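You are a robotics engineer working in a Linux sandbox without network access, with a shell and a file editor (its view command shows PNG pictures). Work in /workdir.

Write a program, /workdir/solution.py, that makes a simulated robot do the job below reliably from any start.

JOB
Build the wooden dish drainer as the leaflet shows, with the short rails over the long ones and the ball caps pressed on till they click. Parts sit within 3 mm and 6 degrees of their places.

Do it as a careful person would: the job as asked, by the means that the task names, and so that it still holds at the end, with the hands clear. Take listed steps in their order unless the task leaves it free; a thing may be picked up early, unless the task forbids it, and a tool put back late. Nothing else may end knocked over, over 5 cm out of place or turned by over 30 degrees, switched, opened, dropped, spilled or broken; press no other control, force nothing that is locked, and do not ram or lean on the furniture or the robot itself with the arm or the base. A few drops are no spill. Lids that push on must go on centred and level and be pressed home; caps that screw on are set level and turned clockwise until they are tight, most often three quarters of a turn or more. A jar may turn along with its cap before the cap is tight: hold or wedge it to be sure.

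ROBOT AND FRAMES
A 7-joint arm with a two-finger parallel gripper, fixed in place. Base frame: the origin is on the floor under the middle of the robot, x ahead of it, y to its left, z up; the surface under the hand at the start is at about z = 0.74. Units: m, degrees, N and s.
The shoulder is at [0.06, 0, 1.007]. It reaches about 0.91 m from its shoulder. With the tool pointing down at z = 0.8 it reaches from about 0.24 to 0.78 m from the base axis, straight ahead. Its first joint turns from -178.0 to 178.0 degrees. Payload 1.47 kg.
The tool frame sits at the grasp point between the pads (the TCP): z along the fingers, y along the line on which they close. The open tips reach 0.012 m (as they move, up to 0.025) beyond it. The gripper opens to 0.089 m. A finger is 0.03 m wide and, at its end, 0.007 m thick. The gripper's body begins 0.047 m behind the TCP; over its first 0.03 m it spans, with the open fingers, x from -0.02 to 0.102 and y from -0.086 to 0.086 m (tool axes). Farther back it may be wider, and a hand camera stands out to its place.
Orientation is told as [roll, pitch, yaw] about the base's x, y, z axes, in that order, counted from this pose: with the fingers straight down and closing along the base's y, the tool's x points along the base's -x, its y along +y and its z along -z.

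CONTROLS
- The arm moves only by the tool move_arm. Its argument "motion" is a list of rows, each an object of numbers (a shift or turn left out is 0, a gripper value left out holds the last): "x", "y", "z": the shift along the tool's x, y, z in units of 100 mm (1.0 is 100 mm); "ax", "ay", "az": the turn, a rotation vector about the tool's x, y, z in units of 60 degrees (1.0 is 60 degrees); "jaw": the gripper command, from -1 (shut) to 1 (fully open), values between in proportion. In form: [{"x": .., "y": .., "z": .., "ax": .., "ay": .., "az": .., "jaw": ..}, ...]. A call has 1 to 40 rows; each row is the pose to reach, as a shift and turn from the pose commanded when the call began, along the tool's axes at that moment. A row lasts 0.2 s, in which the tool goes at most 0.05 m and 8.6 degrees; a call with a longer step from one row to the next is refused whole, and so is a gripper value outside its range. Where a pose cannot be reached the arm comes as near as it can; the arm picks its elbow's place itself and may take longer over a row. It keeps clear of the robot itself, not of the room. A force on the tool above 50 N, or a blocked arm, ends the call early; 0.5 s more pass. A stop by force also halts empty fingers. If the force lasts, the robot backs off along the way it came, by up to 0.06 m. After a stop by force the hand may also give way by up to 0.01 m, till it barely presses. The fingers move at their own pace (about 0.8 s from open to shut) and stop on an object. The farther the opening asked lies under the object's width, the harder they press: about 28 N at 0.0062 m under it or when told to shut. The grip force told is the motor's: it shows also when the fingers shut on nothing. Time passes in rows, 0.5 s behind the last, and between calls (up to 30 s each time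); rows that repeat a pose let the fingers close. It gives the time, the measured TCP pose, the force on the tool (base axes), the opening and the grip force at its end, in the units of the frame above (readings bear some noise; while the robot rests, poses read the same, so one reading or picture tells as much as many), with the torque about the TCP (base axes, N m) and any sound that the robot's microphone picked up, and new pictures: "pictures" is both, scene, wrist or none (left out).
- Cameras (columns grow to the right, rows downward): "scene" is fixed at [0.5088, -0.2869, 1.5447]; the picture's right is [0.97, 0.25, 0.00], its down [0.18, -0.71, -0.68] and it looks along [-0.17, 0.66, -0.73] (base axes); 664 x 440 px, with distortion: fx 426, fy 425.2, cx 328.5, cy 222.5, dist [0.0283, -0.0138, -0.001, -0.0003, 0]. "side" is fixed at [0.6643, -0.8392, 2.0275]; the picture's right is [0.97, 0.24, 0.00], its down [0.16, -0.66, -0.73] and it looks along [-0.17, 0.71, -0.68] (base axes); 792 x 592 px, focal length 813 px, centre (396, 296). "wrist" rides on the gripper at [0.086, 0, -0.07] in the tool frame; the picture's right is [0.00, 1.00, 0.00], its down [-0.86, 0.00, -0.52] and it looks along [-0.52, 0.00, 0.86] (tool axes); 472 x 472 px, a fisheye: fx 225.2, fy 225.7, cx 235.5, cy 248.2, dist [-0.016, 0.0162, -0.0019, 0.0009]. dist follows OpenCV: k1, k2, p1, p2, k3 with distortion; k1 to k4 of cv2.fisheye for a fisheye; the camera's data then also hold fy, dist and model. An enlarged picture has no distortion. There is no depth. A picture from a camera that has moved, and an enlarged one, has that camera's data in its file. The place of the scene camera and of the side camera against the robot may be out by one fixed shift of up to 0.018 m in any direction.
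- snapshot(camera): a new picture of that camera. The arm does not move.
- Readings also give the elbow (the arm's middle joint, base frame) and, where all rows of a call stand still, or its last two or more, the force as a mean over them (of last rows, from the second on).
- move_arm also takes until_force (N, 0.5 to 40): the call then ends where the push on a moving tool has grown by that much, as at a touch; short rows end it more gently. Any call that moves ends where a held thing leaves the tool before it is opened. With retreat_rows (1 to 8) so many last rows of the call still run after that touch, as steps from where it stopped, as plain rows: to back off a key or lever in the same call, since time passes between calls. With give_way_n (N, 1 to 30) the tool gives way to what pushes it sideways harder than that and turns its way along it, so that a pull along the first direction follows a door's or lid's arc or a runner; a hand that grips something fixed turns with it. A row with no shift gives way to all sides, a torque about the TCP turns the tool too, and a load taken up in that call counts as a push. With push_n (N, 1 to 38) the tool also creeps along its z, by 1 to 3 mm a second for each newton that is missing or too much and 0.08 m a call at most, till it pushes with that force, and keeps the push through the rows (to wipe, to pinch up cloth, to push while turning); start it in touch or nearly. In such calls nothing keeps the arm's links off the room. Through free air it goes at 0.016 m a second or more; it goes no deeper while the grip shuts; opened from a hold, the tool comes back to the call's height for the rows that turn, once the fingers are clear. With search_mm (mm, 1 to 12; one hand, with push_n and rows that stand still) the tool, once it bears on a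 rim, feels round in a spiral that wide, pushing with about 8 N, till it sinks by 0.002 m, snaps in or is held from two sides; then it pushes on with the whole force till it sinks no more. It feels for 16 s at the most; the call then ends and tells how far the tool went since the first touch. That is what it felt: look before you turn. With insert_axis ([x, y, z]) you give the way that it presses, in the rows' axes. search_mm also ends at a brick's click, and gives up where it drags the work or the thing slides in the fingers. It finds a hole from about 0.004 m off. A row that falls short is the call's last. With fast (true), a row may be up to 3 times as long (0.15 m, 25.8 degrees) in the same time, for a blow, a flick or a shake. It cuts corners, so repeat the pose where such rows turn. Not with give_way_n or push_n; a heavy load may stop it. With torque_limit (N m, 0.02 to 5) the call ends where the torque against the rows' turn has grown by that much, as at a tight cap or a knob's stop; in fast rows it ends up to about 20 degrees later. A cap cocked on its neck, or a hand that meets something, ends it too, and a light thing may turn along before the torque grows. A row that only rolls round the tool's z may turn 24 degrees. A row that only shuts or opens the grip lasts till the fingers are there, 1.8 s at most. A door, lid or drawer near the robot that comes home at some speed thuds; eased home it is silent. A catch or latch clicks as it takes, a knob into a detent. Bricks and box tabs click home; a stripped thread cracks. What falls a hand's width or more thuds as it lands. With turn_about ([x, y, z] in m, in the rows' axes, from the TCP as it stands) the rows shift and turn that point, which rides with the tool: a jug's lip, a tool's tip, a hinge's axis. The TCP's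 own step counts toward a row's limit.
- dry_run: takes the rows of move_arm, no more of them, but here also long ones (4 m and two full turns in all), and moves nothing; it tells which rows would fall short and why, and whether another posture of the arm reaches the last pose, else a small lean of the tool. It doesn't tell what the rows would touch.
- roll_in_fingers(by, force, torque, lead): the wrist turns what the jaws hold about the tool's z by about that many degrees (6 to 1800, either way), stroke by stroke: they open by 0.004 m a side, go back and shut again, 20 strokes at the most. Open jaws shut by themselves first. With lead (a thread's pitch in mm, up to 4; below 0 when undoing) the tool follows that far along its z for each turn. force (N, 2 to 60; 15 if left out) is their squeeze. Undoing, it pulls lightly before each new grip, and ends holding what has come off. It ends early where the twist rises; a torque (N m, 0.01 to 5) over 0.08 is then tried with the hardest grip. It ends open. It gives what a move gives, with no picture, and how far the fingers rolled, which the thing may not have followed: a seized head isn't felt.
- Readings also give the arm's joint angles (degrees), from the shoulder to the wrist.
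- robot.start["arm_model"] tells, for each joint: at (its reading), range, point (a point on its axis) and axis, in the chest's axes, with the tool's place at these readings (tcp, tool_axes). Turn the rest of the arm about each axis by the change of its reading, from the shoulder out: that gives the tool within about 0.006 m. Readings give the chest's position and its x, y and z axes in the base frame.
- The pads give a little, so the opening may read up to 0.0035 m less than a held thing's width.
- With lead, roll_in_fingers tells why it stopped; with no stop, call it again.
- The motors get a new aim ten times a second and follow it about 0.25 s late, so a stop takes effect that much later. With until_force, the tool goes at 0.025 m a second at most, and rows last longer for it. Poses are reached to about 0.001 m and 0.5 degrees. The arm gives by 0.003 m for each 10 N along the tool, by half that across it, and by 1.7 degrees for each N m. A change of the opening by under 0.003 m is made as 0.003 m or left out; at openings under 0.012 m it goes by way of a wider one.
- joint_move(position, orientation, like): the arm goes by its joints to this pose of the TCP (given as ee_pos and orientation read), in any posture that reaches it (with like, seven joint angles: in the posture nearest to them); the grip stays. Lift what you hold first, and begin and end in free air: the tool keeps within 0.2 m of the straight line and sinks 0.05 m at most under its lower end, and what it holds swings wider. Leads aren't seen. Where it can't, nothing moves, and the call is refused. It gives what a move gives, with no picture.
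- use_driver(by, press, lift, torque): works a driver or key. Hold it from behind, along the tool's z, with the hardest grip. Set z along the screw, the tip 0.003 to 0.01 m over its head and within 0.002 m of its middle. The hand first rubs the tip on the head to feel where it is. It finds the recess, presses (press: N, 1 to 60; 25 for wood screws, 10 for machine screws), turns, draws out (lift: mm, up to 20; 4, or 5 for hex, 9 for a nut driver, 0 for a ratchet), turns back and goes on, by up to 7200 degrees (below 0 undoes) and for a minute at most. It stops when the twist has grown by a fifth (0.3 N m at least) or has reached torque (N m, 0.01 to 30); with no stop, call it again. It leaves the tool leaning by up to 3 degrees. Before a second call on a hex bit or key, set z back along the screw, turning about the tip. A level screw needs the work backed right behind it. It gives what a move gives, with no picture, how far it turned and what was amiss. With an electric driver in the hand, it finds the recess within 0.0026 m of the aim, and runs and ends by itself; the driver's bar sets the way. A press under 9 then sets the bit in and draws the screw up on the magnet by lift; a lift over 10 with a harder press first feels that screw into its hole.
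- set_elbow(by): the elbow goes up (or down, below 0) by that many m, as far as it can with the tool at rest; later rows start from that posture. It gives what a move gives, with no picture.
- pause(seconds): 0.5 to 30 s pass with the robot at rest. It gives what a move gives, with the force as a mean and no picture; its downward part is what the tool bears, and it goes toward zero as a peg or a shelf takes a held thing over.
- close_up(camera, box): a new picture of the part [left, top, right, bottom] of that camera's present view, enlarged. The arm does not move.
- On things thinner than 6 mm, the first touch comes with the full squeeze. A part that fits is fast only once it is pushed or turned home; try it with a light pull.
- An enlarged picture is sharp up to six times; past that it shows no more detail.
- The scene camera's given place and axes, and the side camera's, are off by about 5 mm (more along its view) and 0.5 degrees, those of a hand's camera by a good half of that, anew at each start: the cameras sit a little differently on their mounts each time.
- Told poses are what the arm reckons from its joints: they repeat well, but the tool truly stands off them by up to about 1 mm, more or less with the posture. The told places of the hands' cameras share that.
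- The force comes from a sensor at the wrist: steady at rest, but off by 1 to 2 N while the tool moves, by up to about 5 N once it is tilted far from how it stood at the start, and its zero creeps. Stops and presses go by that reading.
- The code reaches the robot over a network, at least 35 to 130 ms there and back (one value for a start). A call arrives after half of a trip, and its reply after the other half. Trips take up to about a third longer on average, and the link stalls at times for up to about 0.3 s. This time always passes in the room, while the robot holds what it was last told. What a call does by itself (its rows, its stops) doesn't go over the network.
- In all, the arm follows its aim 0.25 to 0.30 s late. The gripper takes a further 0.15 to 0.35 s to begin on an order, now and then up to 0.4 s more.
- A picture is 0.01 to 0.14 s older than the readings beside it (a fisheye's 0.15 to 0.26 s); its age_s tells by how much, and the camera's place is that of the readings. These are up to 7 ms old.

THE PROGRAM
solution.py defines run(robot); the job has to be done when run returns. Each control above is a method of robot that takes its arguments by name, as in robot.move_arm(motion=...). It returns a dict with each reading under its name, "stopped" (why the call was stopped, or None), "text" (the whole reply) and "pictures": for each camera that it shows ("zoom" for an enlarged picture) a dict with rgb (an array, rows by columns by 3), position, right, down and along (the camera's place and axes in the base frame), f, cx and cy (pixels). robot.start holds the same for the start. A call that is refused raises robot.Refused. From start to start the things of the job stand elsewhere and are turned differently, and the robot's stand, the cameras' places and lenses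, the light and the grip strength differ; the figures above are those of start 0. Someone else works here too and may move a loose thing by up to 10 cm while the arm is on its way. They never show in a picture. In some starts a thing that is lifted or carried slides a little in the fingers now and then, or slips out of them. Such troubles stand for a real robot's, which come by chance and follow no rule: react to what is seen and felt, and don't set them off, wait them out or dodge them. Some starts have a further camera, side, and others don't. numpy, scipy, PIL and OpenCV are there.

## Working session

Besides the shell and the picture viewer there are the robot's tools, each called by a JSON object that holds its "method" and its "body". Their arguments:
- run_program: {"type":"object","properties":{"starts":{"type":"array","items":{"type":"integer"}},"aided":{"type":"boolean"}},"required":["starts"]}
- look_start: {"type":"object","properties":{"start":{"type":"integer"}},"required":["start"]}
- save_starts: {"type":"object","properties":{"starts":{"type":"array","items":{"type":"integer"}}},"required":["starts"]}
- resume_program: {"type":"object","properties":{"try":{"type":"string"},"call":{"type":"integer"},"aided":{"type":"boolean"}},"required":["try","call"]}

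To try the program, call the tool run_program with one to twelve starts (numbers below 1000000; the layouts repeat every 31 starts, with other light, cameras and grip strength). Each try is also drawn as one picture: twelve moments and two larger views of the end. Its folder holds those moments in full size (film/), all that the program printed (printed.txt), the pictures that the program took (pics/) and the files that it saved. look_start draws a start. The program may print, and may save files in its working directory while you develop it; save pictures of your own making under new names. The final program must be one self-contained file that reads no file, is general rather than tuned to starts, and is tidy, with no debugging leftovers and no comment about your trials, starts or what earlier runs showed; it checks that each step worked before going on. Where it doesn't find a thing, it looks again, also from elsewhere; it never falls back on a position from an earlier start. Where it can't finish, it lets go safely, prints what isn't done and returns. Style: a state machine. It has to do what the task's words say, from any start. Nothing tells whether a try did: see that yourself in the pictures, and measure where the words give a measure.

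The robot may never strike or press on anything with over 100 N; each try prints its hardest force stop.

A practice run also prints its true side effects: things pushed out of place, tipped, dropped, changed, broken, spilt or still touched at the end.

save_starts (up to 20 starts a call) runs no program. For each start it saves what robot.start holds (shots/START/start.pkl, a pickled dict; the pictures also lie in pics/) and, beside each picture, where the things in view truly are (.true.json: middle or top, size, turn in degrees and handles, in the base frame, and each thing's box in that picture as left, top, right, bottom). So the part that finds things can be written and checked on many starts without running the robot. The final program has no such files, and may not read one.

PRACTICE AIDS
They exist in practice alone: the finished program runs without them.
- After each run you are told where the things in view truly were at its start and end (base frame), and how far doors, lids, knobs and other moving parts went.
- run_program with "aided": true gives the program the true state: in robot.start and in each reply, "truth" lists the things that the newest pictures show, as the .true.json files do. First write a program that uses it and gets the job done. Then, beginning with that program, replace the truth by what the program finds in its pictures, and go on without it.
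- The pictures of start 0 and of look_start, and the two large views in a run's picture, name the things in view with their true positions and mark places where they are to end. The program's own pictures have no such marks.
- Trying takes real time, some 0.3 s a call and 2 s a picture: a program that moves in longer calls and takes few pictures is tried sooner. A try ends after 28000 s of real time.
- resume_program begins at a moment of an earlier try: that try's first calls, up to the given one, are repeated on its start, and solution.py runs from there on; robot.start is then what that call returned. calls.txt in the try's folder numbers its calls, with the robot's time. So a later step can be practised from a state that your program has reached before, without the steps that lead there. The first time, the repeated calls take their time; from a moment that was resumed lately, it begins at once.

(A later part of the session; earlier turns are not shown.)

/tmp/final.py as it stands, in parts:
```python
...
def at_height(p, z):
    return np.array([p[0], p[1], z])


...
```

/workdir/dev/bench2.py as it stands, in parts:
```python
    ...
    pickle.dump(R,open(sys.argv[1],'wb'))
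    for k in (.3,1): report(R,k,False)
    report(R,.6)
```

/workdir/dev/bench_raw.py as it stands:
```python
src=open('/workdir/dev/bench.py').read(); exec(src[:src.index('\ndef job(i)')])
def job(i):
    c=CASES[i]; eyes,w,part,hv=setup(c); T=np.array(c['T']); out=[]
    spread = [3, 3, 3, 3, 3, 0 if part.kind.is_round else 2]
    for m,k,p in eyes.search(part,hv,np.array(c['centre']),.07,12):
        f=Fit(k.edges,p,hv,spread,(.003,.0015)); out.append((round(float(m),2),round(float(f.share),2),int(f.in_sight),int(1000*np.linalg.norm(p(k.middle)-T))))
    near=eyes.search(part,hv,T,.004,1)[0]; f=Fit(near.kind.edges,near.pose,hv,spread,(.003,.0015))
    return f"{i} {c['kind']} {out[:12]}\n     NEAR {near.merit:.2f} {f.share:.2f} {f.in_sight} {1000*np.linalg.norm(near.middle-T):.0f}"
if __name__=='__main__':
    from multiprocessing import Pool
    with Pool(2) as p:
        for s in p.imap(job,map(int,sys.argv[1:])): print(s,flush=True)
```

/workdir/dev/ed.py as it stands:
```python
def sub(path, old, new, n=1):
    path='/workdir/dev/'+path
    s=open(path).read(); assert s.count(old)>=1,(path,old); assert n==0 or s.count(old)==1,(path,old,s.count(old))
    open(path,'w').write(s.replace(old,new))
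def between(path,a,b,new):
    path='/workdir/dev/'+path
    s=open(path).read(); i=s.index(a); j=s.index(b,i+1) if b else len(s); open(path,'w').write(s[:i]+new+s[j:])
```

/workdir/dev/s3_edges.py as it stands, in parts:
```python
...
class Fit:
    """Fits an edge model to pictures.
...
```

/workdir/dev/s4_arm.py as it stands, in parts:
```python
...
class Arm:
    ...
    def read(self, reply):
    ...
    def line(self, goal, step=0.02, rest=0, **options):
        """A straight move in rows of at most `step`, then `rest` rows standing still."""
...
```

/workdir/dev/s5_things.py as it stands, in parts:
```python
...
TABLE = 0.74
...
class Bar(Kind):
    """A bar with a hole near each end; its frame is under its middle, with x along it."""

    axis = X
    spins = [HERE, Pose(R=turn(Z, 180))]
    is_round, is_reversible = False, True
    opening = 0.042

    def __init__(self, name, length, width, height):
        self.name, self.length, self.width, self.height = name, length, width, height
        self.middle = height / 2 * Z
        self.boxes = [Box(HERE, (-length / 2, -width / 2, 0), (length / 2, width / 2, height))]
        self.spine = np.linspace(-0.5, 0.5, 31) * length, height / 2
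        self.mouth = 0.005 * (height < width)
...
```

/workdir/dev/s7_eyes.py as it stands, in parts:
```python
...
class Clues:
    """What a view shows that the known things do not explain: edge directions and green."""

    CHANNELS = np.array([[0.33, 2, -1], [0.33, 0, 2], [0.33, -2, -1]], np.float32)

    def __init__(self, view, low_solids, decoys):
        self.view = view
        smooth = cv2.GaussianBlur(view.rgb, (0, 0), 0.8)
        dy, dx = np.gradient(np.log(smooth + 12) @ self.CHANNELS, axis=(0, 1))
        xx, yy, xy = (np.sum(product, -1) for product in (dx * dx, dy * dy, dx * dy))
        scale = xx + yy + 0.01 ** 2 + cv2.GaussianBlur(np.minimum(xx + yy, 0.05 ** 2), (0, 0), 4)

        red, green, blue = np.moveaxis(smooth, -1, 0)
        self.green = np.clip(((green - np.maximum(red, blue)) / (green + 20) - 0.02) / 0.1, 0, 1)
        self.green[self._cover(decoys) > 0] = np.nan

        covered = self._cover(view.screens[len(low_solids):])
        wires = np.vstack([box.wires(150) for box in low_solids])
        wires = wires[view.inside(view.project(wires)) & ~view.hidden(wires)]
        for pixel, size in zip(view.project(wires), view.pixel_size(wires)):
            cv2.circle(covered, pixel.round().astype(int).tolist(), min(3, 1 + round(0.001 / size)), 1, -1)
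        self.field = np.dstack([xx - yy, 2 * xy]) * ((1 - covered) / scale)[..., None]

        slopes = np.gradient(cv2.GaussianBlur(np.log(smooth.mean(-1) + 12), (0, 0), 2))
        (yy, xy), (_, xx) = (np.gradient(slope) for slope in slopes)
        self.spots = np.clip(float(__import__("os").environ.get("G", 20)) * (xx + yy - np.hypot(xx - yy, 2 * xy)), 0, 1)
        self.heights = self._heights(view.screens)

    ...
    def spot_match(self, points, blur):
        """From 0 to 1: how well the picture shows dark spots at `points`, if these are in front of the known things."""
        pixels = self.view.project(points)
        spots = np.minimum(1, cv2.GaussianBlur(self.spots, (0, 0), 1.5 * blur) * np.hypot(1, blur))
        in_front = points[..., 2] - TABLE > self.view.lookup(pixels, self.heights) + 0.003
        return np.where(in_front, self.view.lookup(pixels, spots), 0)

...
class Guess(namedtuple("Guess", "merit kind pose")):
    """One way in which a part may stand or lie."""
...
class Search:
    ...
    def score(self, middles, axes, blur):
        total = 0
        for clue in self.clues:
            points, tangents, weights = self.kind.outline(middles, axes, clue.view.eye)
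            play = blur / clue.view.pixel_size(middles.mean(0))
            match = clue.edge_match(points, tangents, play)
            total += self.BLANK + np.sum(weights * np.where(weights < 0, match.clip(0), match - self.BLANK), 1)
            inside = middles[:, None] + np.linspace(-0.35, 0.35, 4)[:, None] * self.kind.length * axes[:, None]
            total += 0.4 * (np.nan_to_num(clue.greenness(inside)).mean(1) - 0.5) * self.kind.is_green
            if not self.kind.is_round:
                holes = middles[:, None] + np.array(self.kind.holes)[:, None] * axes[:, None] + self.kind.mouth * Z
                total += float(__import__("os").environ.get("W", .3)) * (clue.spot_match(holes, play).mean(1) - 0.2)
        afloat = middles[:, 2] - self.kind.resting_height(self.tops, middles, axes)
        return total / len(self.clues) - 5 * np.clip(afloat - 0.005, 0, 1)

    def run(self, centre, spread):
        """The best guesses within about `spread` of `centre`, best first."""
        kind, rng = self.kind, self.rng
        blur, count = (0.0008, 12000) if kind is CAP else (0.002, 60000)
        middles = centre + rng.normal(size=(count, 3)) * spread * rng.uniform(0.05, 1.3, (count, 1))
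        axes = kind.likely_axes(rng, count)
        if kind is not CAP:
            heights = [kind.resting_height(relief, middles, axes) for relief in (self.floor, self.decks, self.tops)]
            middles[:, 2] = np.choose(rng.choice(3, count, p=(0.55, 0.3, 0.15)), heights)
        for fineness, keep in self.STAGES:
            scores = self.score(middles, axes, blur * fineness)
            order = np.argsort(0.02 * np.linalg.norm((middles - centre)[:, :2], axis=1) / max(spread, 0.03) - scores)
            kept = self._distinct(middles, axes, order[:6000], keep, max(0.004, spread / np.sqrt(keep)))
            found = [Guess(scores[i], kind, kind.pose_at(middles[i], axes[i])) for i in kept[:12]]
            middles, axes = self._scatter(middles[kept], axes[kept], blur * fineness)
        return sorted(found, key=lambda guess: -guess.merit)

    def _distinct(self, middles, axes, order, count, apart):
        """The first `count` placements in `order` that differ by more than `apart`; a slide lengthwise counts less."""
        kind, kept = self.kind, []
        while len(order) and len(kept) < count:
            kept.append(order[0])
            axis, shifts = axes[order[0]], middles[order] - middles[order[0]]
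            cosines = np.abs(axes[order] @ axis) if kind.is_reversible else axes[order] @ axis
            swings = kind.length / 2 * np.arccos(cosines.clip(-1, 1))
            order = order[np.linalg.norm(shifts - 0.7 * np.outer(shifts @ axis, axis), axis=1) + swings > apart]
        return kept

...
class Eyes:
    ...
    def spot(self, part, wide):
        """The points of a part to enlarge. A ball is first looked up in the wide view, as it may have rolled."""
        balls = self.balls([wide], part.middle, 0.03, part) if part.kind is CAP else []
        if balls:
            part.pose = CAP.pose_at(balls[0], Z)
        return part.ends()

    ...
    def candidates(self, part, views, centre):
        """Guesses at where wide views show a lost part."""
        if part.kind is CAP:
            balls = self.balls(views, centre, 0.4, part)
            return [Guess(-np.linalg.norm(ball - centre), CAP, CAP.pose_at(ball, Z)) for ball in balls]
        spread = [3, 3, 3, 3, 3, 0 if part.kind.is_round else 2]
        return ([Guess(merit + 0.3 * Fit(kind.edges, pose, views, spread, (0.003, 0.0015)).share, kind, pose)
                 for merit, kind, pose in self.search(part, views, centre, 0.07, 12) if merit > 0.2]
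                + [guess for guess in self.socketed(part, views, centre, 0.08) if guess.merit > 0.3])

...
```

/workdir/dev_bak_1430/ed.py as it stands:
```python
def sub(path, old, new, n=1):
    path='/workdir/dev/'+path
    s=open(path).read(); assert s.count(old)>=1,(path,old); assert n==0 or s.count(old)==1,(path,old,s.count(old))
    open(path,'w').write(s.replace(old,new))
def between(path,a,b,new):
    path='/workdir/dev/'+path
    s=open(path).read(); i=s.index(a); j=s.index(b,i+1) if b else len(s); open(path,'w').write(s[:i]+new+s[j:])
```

View /tmp/a.jpg

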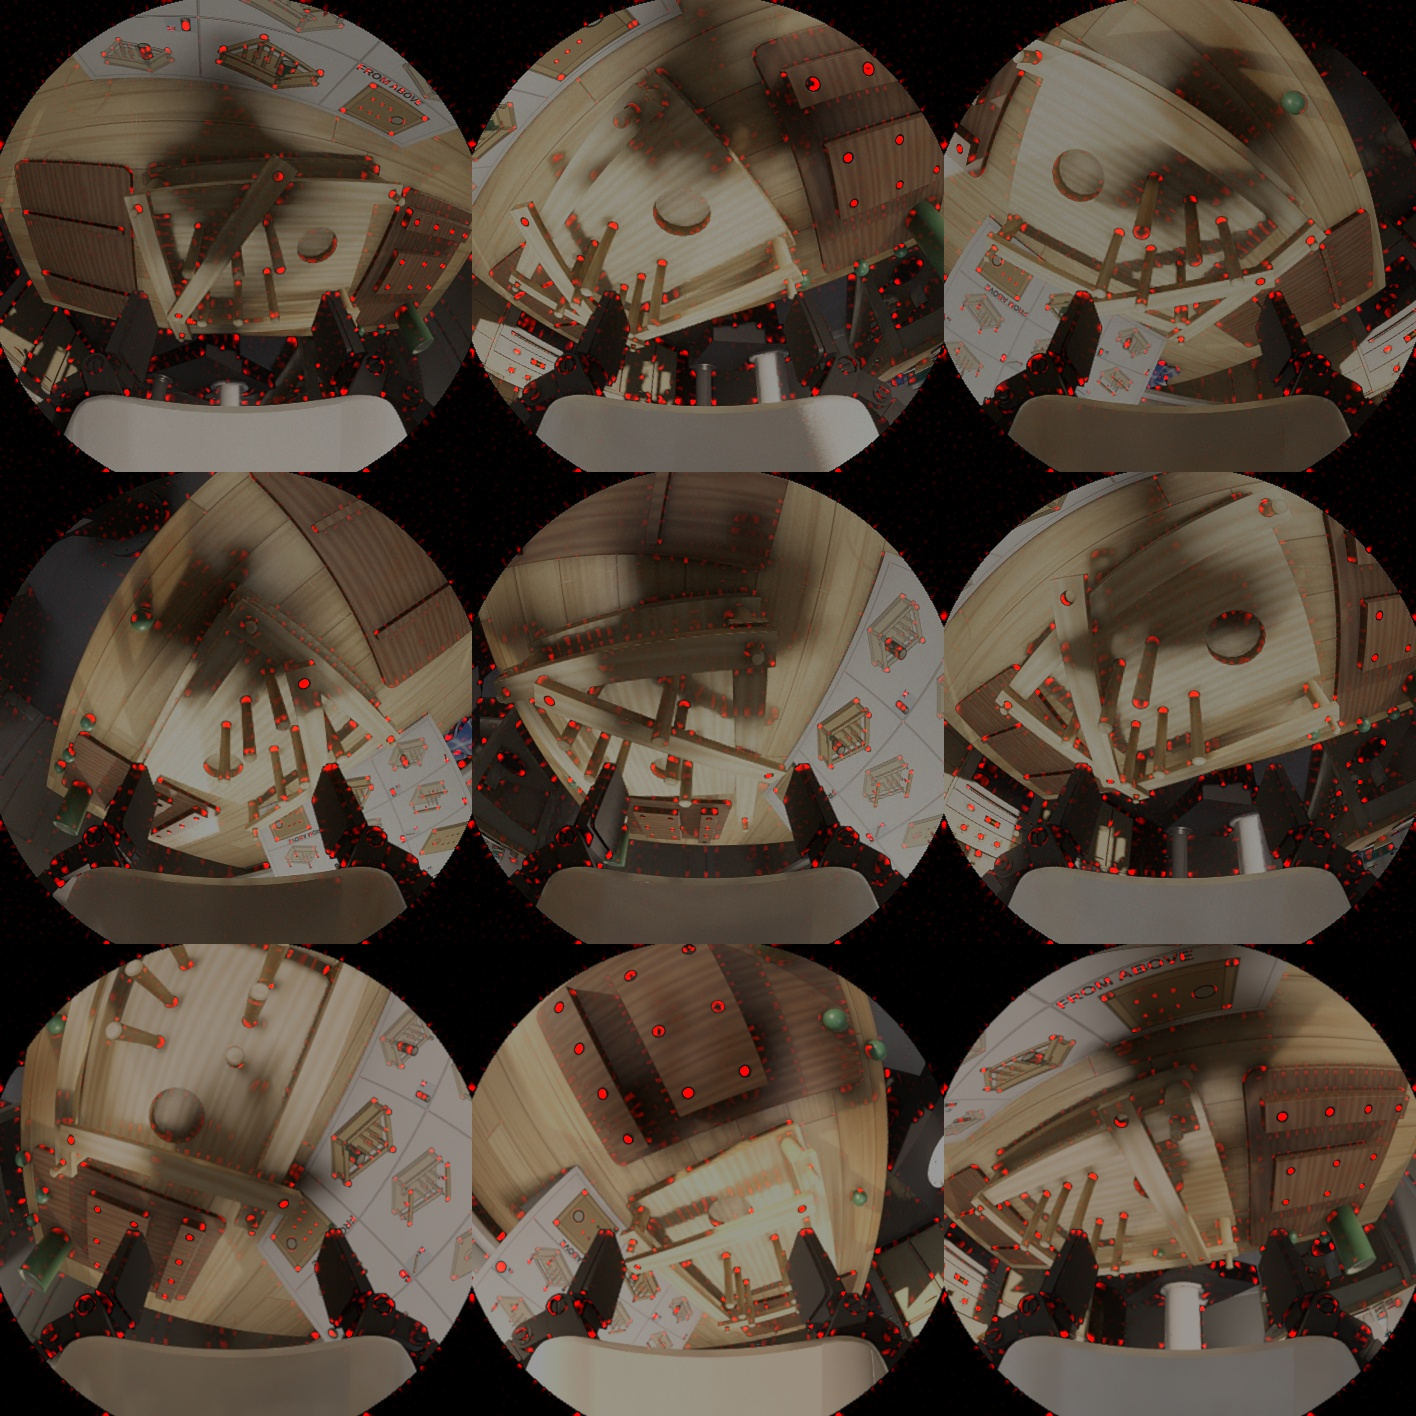

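```bash
cd /workdir && python3 - <<'E'
exec(open('dev/ed.py').read())
sub('s7_eyes.py','''        for fineness, keep in self.STAGES:
''','''        if not kind.is_round:
            middles[::2] = self._holes(centre, spread, count // 2) + kind.holes[0] * axes[::2] - kind.mouth * Z
        for fineness, keep in self.STAGES:
''')
sub('s7_eyes.py','''    def _distinct(self''','''    def _holes(self, centre, spread, count):
        """Points where a rail may have a hole, drawn from those at which the views agree best on a dark spot."""
        half = self.kind.length / 2 + 2 * spread
        points = at_height(centre, TABLE) + self.rng.uniform([-half, -half, 0.008], [half, half, 0.135], (500000, 3))
        order = np.argsort(-sum(clue.spot_match(points, 0.5) for clue in self.clues))
        return points[order[(500 * self.rng.random(count) ** 2).astype(int)]]

    def _distinct(self''')
E
time python3 dev/bench_raw.py 203 204 205 206 100 27 | cut -c1-200
```

```text
203 short rail [(0.35, 0.13, 387, 217), (0.35, 0.77, 309, 1), (0.32, 0.12, 394, 208), (0.3, 0.12, 384, 234), (0.28, 0.27, 379, 143), (0.28, 0.12, 391, 212), (0.27, 0.17, 376, 275), (0.27, 0.15, 363, 2
     NEAR 0.38 0.15 438 184
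204 short rail [(0.52, 0.68, 414, 2), (0.37, 0.28, 377, 14), (0.36, 0.41, 360, 14), (0.33, 0.25, 395, 11), (0.32, 0.22, 427, 30), (0.32, 0.37, 426, 14), (0.31, 0.29, 432, 14), (0.31, 0.22, 381, 31), (
     NEAR 0.52 0.69 414 2
205 short rail [(0.35, 0.43, 208, 407), (0.33, 0.47, 203, 404), (0.32, 0.58, 349, 2), (0.31, 0.29, 344, 238), (0.3, 0.22, 383, 97), (0.28, 0.29, 402, 40), (0.28, 0.39, 336, 10), (0.27, 0.23, 329, 32),
     NEAR 0.42 0.74 351 1
206 short rail [(0.28, 0.47, 306, 23), (0.28, 0.78, 311, 2), (0.27, 0.25, 342, 67), (0.25, 0.15, 347, 84), (0.24, 0.21, 309, 111), (0.23, 0.28, 314, 82), (0.22, 0.29, 330, 63), (0.22, 0.34, 273, 99), 
     NEAR 0.29 0.78 309 2
100 short rail [(0.46, 0.6, 435, 2), (0.38, 0.33, 436, 8), (0.36, 0.19, 378, 186), (0.33, 0.1, 433, 145), (0.31, 0.13, 376, 186), (0.31, 0.23, 431, 18), (0.3, 0.22, 390, 189), (0.29, 0.23, 407, 26), (
     NEAR 0.46 0.60 435 2
27 short rail [(0.44, 0.16, 438, 311), (0.32, 0.18, 428, 357), (0.32, 0.14, 380, 309), (0.31, 0.43, 193, 127), (0.27, 0.26, 260, 8), (0.27, 0.13, 433, 166), (0.25, 0.16, 438, 300), (0.24, 0.18, 405, 3
     NEAR 0.38 0.29 289 155
real	1m47.592s
user	3m13.853s
sys	0m14.160s
```

```bash
cd /workdir && python3 - <<'E'
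exec(open('dev/ed.py').read())
sub('s7_eyes.py','''float(__import__("os").environ.get("G", 20))''','20')
sub('s7_eyes.py','''float(__import__("os").environ.get("W", .3))''','0.3')
sub('s7_eyes.py','''            middles[::2] = self._holes(centre, spread, count // 2) + kind.holes[0] * axes[::2] - kind.mouth * Z
''','''            hung = self._holes(centre, spread, count) - kind.mouth * Z + kind.holes[0] * axes
            is_taken = (rng.random(count) < 0.7) & (np.linalg.norm((hung - centre)[:, :2], axis=1) < 3 * spread)
            middles[is_taken] = hung[is_taken]
''')
sub('s7_eyes.py','''[Guess(merit + 0.3 * Fit(''','''[Guess(merit + 0.5 * Fit(''')
sub('s7_eyes.py','''do not explain: edge directions and green."""''','''do not explain: edge directions, green and dark spots."""''')
sub('s5_things.py','''    """A bar with a hole near each end; its frame is under its middle, with x along it."""
''','''    """A bar with a hole near each end; its frame is under its middle, with x along it.

    The holes show `mouth` above its middle line.
    """
''')
E
sed -n 1,135p dev/s7_eyes.py; sed -i 's/for k in (.3,1)/for k in (.3,.7)/; s/report(R,.6)/report(R,.5)/' dev/bench2.py; (python3 dev/bench2.py /tmp/b4.pkl all > /tmp/b4.txt 2>&1 &)
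```

```text
# ---------------------------------------------------------------- searching for loose parts

class Clues:
    """What a view shows that the known things do not explain: edge directions, green and dark spots."""

    CHANNELS = np.array([[0.33, 2, -1], [0.33, 0, 2], [0.33, -2, -1]], np.float32)

    def __init__(self, view, low_solids, decoys):
        self.view = view
        smooth = cv2.GaussianBlur(view.rgb, (0, 0), 0.8)
        dy, dx = np.gradient(np.log(smooth + 12) @ self.CHANNELS, axis=(0, 1))
        xx, yy, xy = (np.sum(product, -1) for product in (dx * dx, dy * dy, dx * dy))
        scale = xx + yy + 0.01 ** 2 + cv2.GaussianBlur(np.minimum(xx + yy, 0.05 ** 2), (0, 0), 4)

        red, green, blue = np.moveaxis(smooth, -1, 0)
        self.green = np.clip(((green - np.maximum(red, blue)) / (green + 20) - 0.02) / 0.1, 0, 1)
        self.green[self._cover(decoys) > 0] = np.nan

        covered = self._cover(view.screens[len(low_solids):])
        wires = np.vstack([box.wires(150) for box in low_solids])
        wires = wires[view.inside(view.project(wires)) & ~view.hidden(wires)]
        for pixel, size in zip(view.project(wires), view.pixel_size(wires)):
            cv2.circle(covered, pixel.round().astype(int).tolist(), min(3, 1 + round(0.001 / size)), 1, -1)
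        self.field = np.dstack([xx - yy, 2 * xy]) * ((1 - covered) / scale)[..., None]

        slopes = np.gradient(cv2.GaussianBlur(np.log(smooth.mean(-1) + 12), (0, 0), 2))
        (yy, xy), (_, xx) = (np.gradient(slope) for slope in slopes)
        self.spots = np.clip(20 * (xx + yy - np.hypot(xx - yy, 2 * xy)), 0, 1)
        self.heights = self._heights(view.screens)

    def _heights(self, boxes):
        """For each pixel, how high above the table its ray meets the first of some boxes."""
        view = self.view
        pixels = np.stack(np.meshgrid(np.arange(0, view.width, 2), np.arange(0, view.height, 2)), -1) + 0.5
        ground = view.on_plane(pixels, TABLE)
        shares = np.min([box.entry(view.eye, ground) for box in boxes], 0)
        return ((1 - shares) * (view.eye[2] - TABLE)).astype(np.float32).repeat(2, 0).repeat(2, 1)

    def _cover(self, boxes):
        """The pixels that show any of some boxes."""
        return cv2.dilate((self._heights(boxes) > 0.002).astype(np.uint8), np.ones((3, 3)))

    def spot_match(self, points, blur):
        """From 0 to 1: how well the picture shows dark spots at `points`, if these are in front of the known things."""
        pixels = self.view.project(points)
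        spots = np.minimum(1, cv2.GaussianBlur(self.spots, (0, 0), 1.5 * blur) * np.hypot(1, blur))
        in_front = points[..., 2] - TABLE > self.view.lookup(pixels, self.heights) + 0.003
        return np.where(in_front, self.view.lookup(pixels, spots), 0)

    def edge_match(self, points, tangents, blur):
        """From -1 to 1: how well the picture shows edges along `tangents` at `points`, give or take `blur` pixels."""
        field = cv2.GaussianBlur(self.field, (0, 0), blur) * np.hypot(1, blur / 1.5)
        field /= np.maximum(1, np.linalg.norm(field, axis=-1, keepdims=True))
        pixels = self.view.project(points)
        dx, dy = np.moveaxis(unit(self.view.project(points + 0.002 * tangents) - pixels), -1, 0)
        found = np.nan_to_num(self.view.lookup(pixels, field.astype(np.float32)))
        return found[..., 0] * (dy * dy - dx * dx) - found[..., 1] * 2 * dx * dy

    def greenness(self, points):
        return self.view.lookup(self.view.project(points), self.green)


class Guess(namedtuple("Guess", "merit kind pose")):
    """One way in which a part may stand or lie."""

    @property
    def middle(self):
        return self.pose(self.kind.middle)


class Search:
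    """Finds a part in whatever way it stands or lies, by scoring many placements and refining the best."""

    STAGES = ((1.0, 400), (1.0, 200), (0.75, 100), (0.5, 50), (0.35, 30), (0.2, 20), (0.1, 12))
    BLANK = 0.25

    def __init__(self, kind, clues, floor, decks, tops, rng):
        self.kind, self.clues, self.floor, self.decks, self.tops, self.rng = kind, clues, floor, decks, tops, rng

    def score(self, middles, axes, blur):
        total = 0
        for clue in self.clues:
            points, tangents, weights = self.kind.outline(middles, axes, clue.view.eye)
            play = blur / clue.view.pixel_size(middles.mean(0))
            match = clue.edge_match(points, tangents, play)
            total += self.BLANK + np.sum(weights * np.where(weights < 0, match.clip(0), match - self.BLANK), 1)
            inside = middles[:, None] + np.linspace(-0.35, 0.35, 4)[:, None] * self.kind.length * axes[:, None]
            total += 0.4 * (np.nan_to_num(clue.greenness(inside)).mean(1) - 0.5) * self.kind.is_green
            if not self.kind.is_round:
                holes = middles[:, None] + np.array(self.kind.holes)[:, None] * axes[:, None] + self.kind.mouth * Z
                total += 0.3 * (clue.spot_match(holes, play).mean(1) - 0.2)
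        afloat = middles[:, 2] - self.kind.resting_height(self.tops, middles, axes)
        return total / len(self.clues) - 5 * np.clip(afloat - 0.005, 0, 1)

    def run(self, centre, spread):
        """The best guesses within about `spread` of `centre`, best first."""
        kind, rng = self.kind, self.rng
        blur, count = (0.0008, 12000) if kind is CAP else (0.002, 60000)
        middles = centre + rng.normal(size=(count, 3)) * spread * rng.uniform(0.05, 1.3, (count, 1))
        axes = kind.likely_axes(rng, count)
        if kind is not CAP:
            heights = [kind.resting_height(relief, middles, axes) for relief in (self.floor, self.decks, self.tops)]
            middles[:, 2] = np.choose(rng.choice(3, count, p=(0.55, 0.3, 0.15)), heights)
        if not kind.is_round:
            hung = self._holes(centre, spread, count) - kind.mouth * Z + kind.holes[0] * axes
            is_taken = (rng.random(count) < 0.7) & (np.linalg.norm((hung - centre)[:, :2], axis=1) < 3 * spread)
            middles[is_taken] = hung[is_taken]
        for fineness, keep in self.STAGES:
            scores = self.score(middles, axes, blur * fineness)
            order = np.argsort(0.02 * np.linalg.norm((middles - centre)[:, :2], axis=1) / max(spread, 0.03) - scores)
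            kept = self._distinct(middles, axes, order[:6000], keep, max(0.004, spread / np.sqrt(keep)))
            found = [Guess(scores[i], kind, kind.pose_at(middles[i], axes[i])) for i in kept[:12]]
            middles, axes = self._scatter(middles[kept], axes[kept], blur * fineness)
        return sorted(found, key=lambda guess: -guess.merit)

    def _holes(self, centre, spread, count):
        """Points where a rail may have a hole, drawn from those at which the views agree best on a dark spot."""
        half = self.kind.length / 2 + 2 * spread
        points = at_height(centre, TABLE) + self.rng.uniform([-half, -half, 0.008], [half, half, 0.135], (500000, 3))
        order = np.argsort(-sum(clue.spot_match(points, 0.5) for clue in self.clues))
        return points[order[(500 * self.rng.random(count) ** 2).astype(int)]]

    def _distinct(self, middles, axes, order, count, apart):
        """The first `count` placements in `order` that differ by more than `apart`; a slide lengthwise counts less."""
        kind, kept = self.kind, []
        while len(order) and len(kept) < count:
            kept.append(order[0])
            axis, shifts = axes[order[0]], middles[order] - middles[order[0]]
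            cosines = np.abs(axes[order] @ axis) if kind.is_reversible else axes[order] @ axis
            swings = kind.length / 2 * np.arccos(cosines.clip(-1, 1))
            order = order[np.linalg.norm(shifts - 0.7 * np.outer(shifts @ axis, axis), axis=1) + swings > apart]
        return kept
```

```bash
cd /workdir; sleep 575; cat /tmp/b4.txt
```

```text
(no output)
```

```bash
for i in $(seq 114); do pgrep -f dev/bench2.py >/dev/null || break; sleep 5; done; cat /tmp/b4.txt
```

```text
k 0.3 top 159 listed 160 of 164 t 13.0
k 0.7 top 160 listed 160 of 164 t 13.0
k 0.5 top 160 listed 160 of 164 t 13.0
  187 peg rank None [] best [0.36, 0.48, 284.0, 177.61]
  189 peg rank None [] best [0.35, 0.52, 294.0, 123.21]
  191 peg rank None [] best [0.33, 0.49, 268.0, 70.67]
  192 peg rank None [] best [0.25, 0.62, 294.0, 126.57]
```

```bash
cd /workdir && ls && ls dev && cat dev/final.sh && cat dev/t21.py
```

```text
__pycache__
dev
dev_bak_0050
dev_bak_0200
dev_bak_0800
dev_bak_1000
dev_bak_1100
dev_bak_1300
dev_bak_1430
final_v1.py
final_v2.py
mont.py
pics
runs
shots
solution.py
start0
v
base.py
bench.pkl
bench.py
bench2.py
bench_make.py
bench_raw.py
bench_show.py
build.sh
cases.py
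dbg.py
e1.py
e10.py
e11.py
e12.py
e13.py
e14.py
e2.py
e3.py
e4.py
e5.py
e6.py
e7.py
e8.py
e9.py
ed.py
ends.py
final.py
final.sh
first_states.pkl
fits.py
leaflets.pkl
lint.py
load.py
meas1.py
meas2.py
off.py
par.sh
r_state.py
resume.py
s0_head.py
s1_geom.py
s2_view.py
s3_edges.py
s4_arm.py
s5_things.py
s6_pilot.py
s7_eyes.py
s8_job.py
show.sh
slides.py
st.py
stop1.py
story.sh
sum.sh
t1.py
t10.py
t11.py
t12.py
t13.py
t14.py
t15.py
t16.py
t17.py
t2.py
t20.py
t21.py
t3.py
t4.py
t40.py
t41.py
t42.py
t43.py
t44.py
t5.py
t50.py
t51.py
t52.py
t6.py
t7.py
t8.py
t9.py
x_ball.py
x_search.py
xstop4.py
xstopcap.py
#!/bin/bash
cd /workdir; python3 dev/final.py "$@" && python3 dev/lint.py ${1:-solution.py}
# offline: rail studies (and the hunts before them) replayed with the present code
exec(open('/workdir/dev/fits.py').read())
src=open('/workdir/dev/load.py').read(); exec(src[src.index('class FakeArm'):])
dbg_truth=lambda *a:''
MOUNT=Pose((.086,0,-.07),Rotation.from_matrix(np.array([[0,1,0],[-.86,0,-.52],[-.52,0,.86]]).T).as_matrix())
def mkeyes(pl,w,fix):
    e=Eyes.__new__(Eyes); e.world,e.pilot,e.arm,e.fix,e.rng,e.mount=w,pl,pl.arm,np.array(fix),pl.rng,MOUNT; return e
def view(d,n,fix):
    v=View(callpic(d,n),np.array(fix)); tool=v.told@MOUNT.inverse(); v.hand=[b.moved(tool) for b in hand_boxes(FULL_GAP)]; v.load=[]; return v
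def job(a):
    run,e=a; d='/workdir/runs/'+run; out=[]
    global dbg
    dbg=lambda *x: out.append(x) if x[0]=='measure' else None
    calls=[int(s['pic'].split('_')[0]) for s in e['views']]
    st=[s for s in states(run) if s['call']<calls[0]][-1]; pl,w=mkstate(st); eyes=mkeyes(pl,w,st['fix'])
    kind={'long rail':LONG_RAIL,'short rail':SHORT_RAIL}[e['kind']]
    loose=[p for p in w.parts if p.kind is kind and not p.seat]
    odd=[p for p in loose if p.status!=KNOWN or p.base is None]
    part=odd[0] if odd else min(loose,key=lambda p:np.linalg.norm(p.middle-w.board.pose.p))
    part.pose,part.status=Pose(*e['prior']),ROUGH
    views=[view(d,c+k,st['fix']) for c in calls for k in range(3)]
    ts=[t for t in e['truth'] if t['name']==e['kind']]
    g=eyes.measure(part,views)
    def tr(m):
        if not ts: return ''
        t=min(ts,key=lambda t:np.linalg.norm(np.array(t['centre'])-m)); return f"{((np.array(t['centre'])-m)*1000).round(1)} tilt {t['tilt']}"
    s=f"{run} {e['n']} prior {tr(part.middle)} -> {g and (type(g.kind).__name__,tr(g.middle))} {out[0][2][0],out[0][2][4]}"
    pm=picmap(d); prev=sorted(c for c in pm if c<calls[0])[-3:]
    if all('wrist' in pm[c] for c in prev):
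        hv=[view(d,c,st['fix']) for c in prev]
        A=sum(np.eye(3)-np.outer(v.pose.R[:,2],v.pose.R[:,2]) for v in hv)
        hl=[l for l in open(d+'/debug.txt').read().split(f'   pic {e["n"]} ')[0].split('\n') if l.startswith('hunt')][-1]
        centre=np.array([float(x) for x in hl[6:hl.index(']')].split()])
        part.status=LOST
        c=sorted(eyes.candidates(part,hv,centre),key=lambda g:-g.merit); seen=[]; top=[]
        for g in c:
            if all(g.kind is not k or np.linalg.norm(g.middle-m)>.03 for k,m in seen): seen.append((g.kind,g.middle)); top.append((round(float(g.merit),2),type(g.kind).__name__,tr(g.middle)))
        s+=f'\n      hunt {top[:3]}'
    return s
if __name__=='__main__':
    from multiprocessing import Pool
    todo=[]
    for a in sys.argv[1:]:
        run,_,n=a.partition(':')
        todo+=[(run,e) for e in load_fits('/workdir/runs/'+run) if e['tag']=='study' and 'rail' in e['kind']][:int(n or 99)]
    with Pool(2) as p:
        for s in p.imap(job,todo): print(s,flush=True)
```

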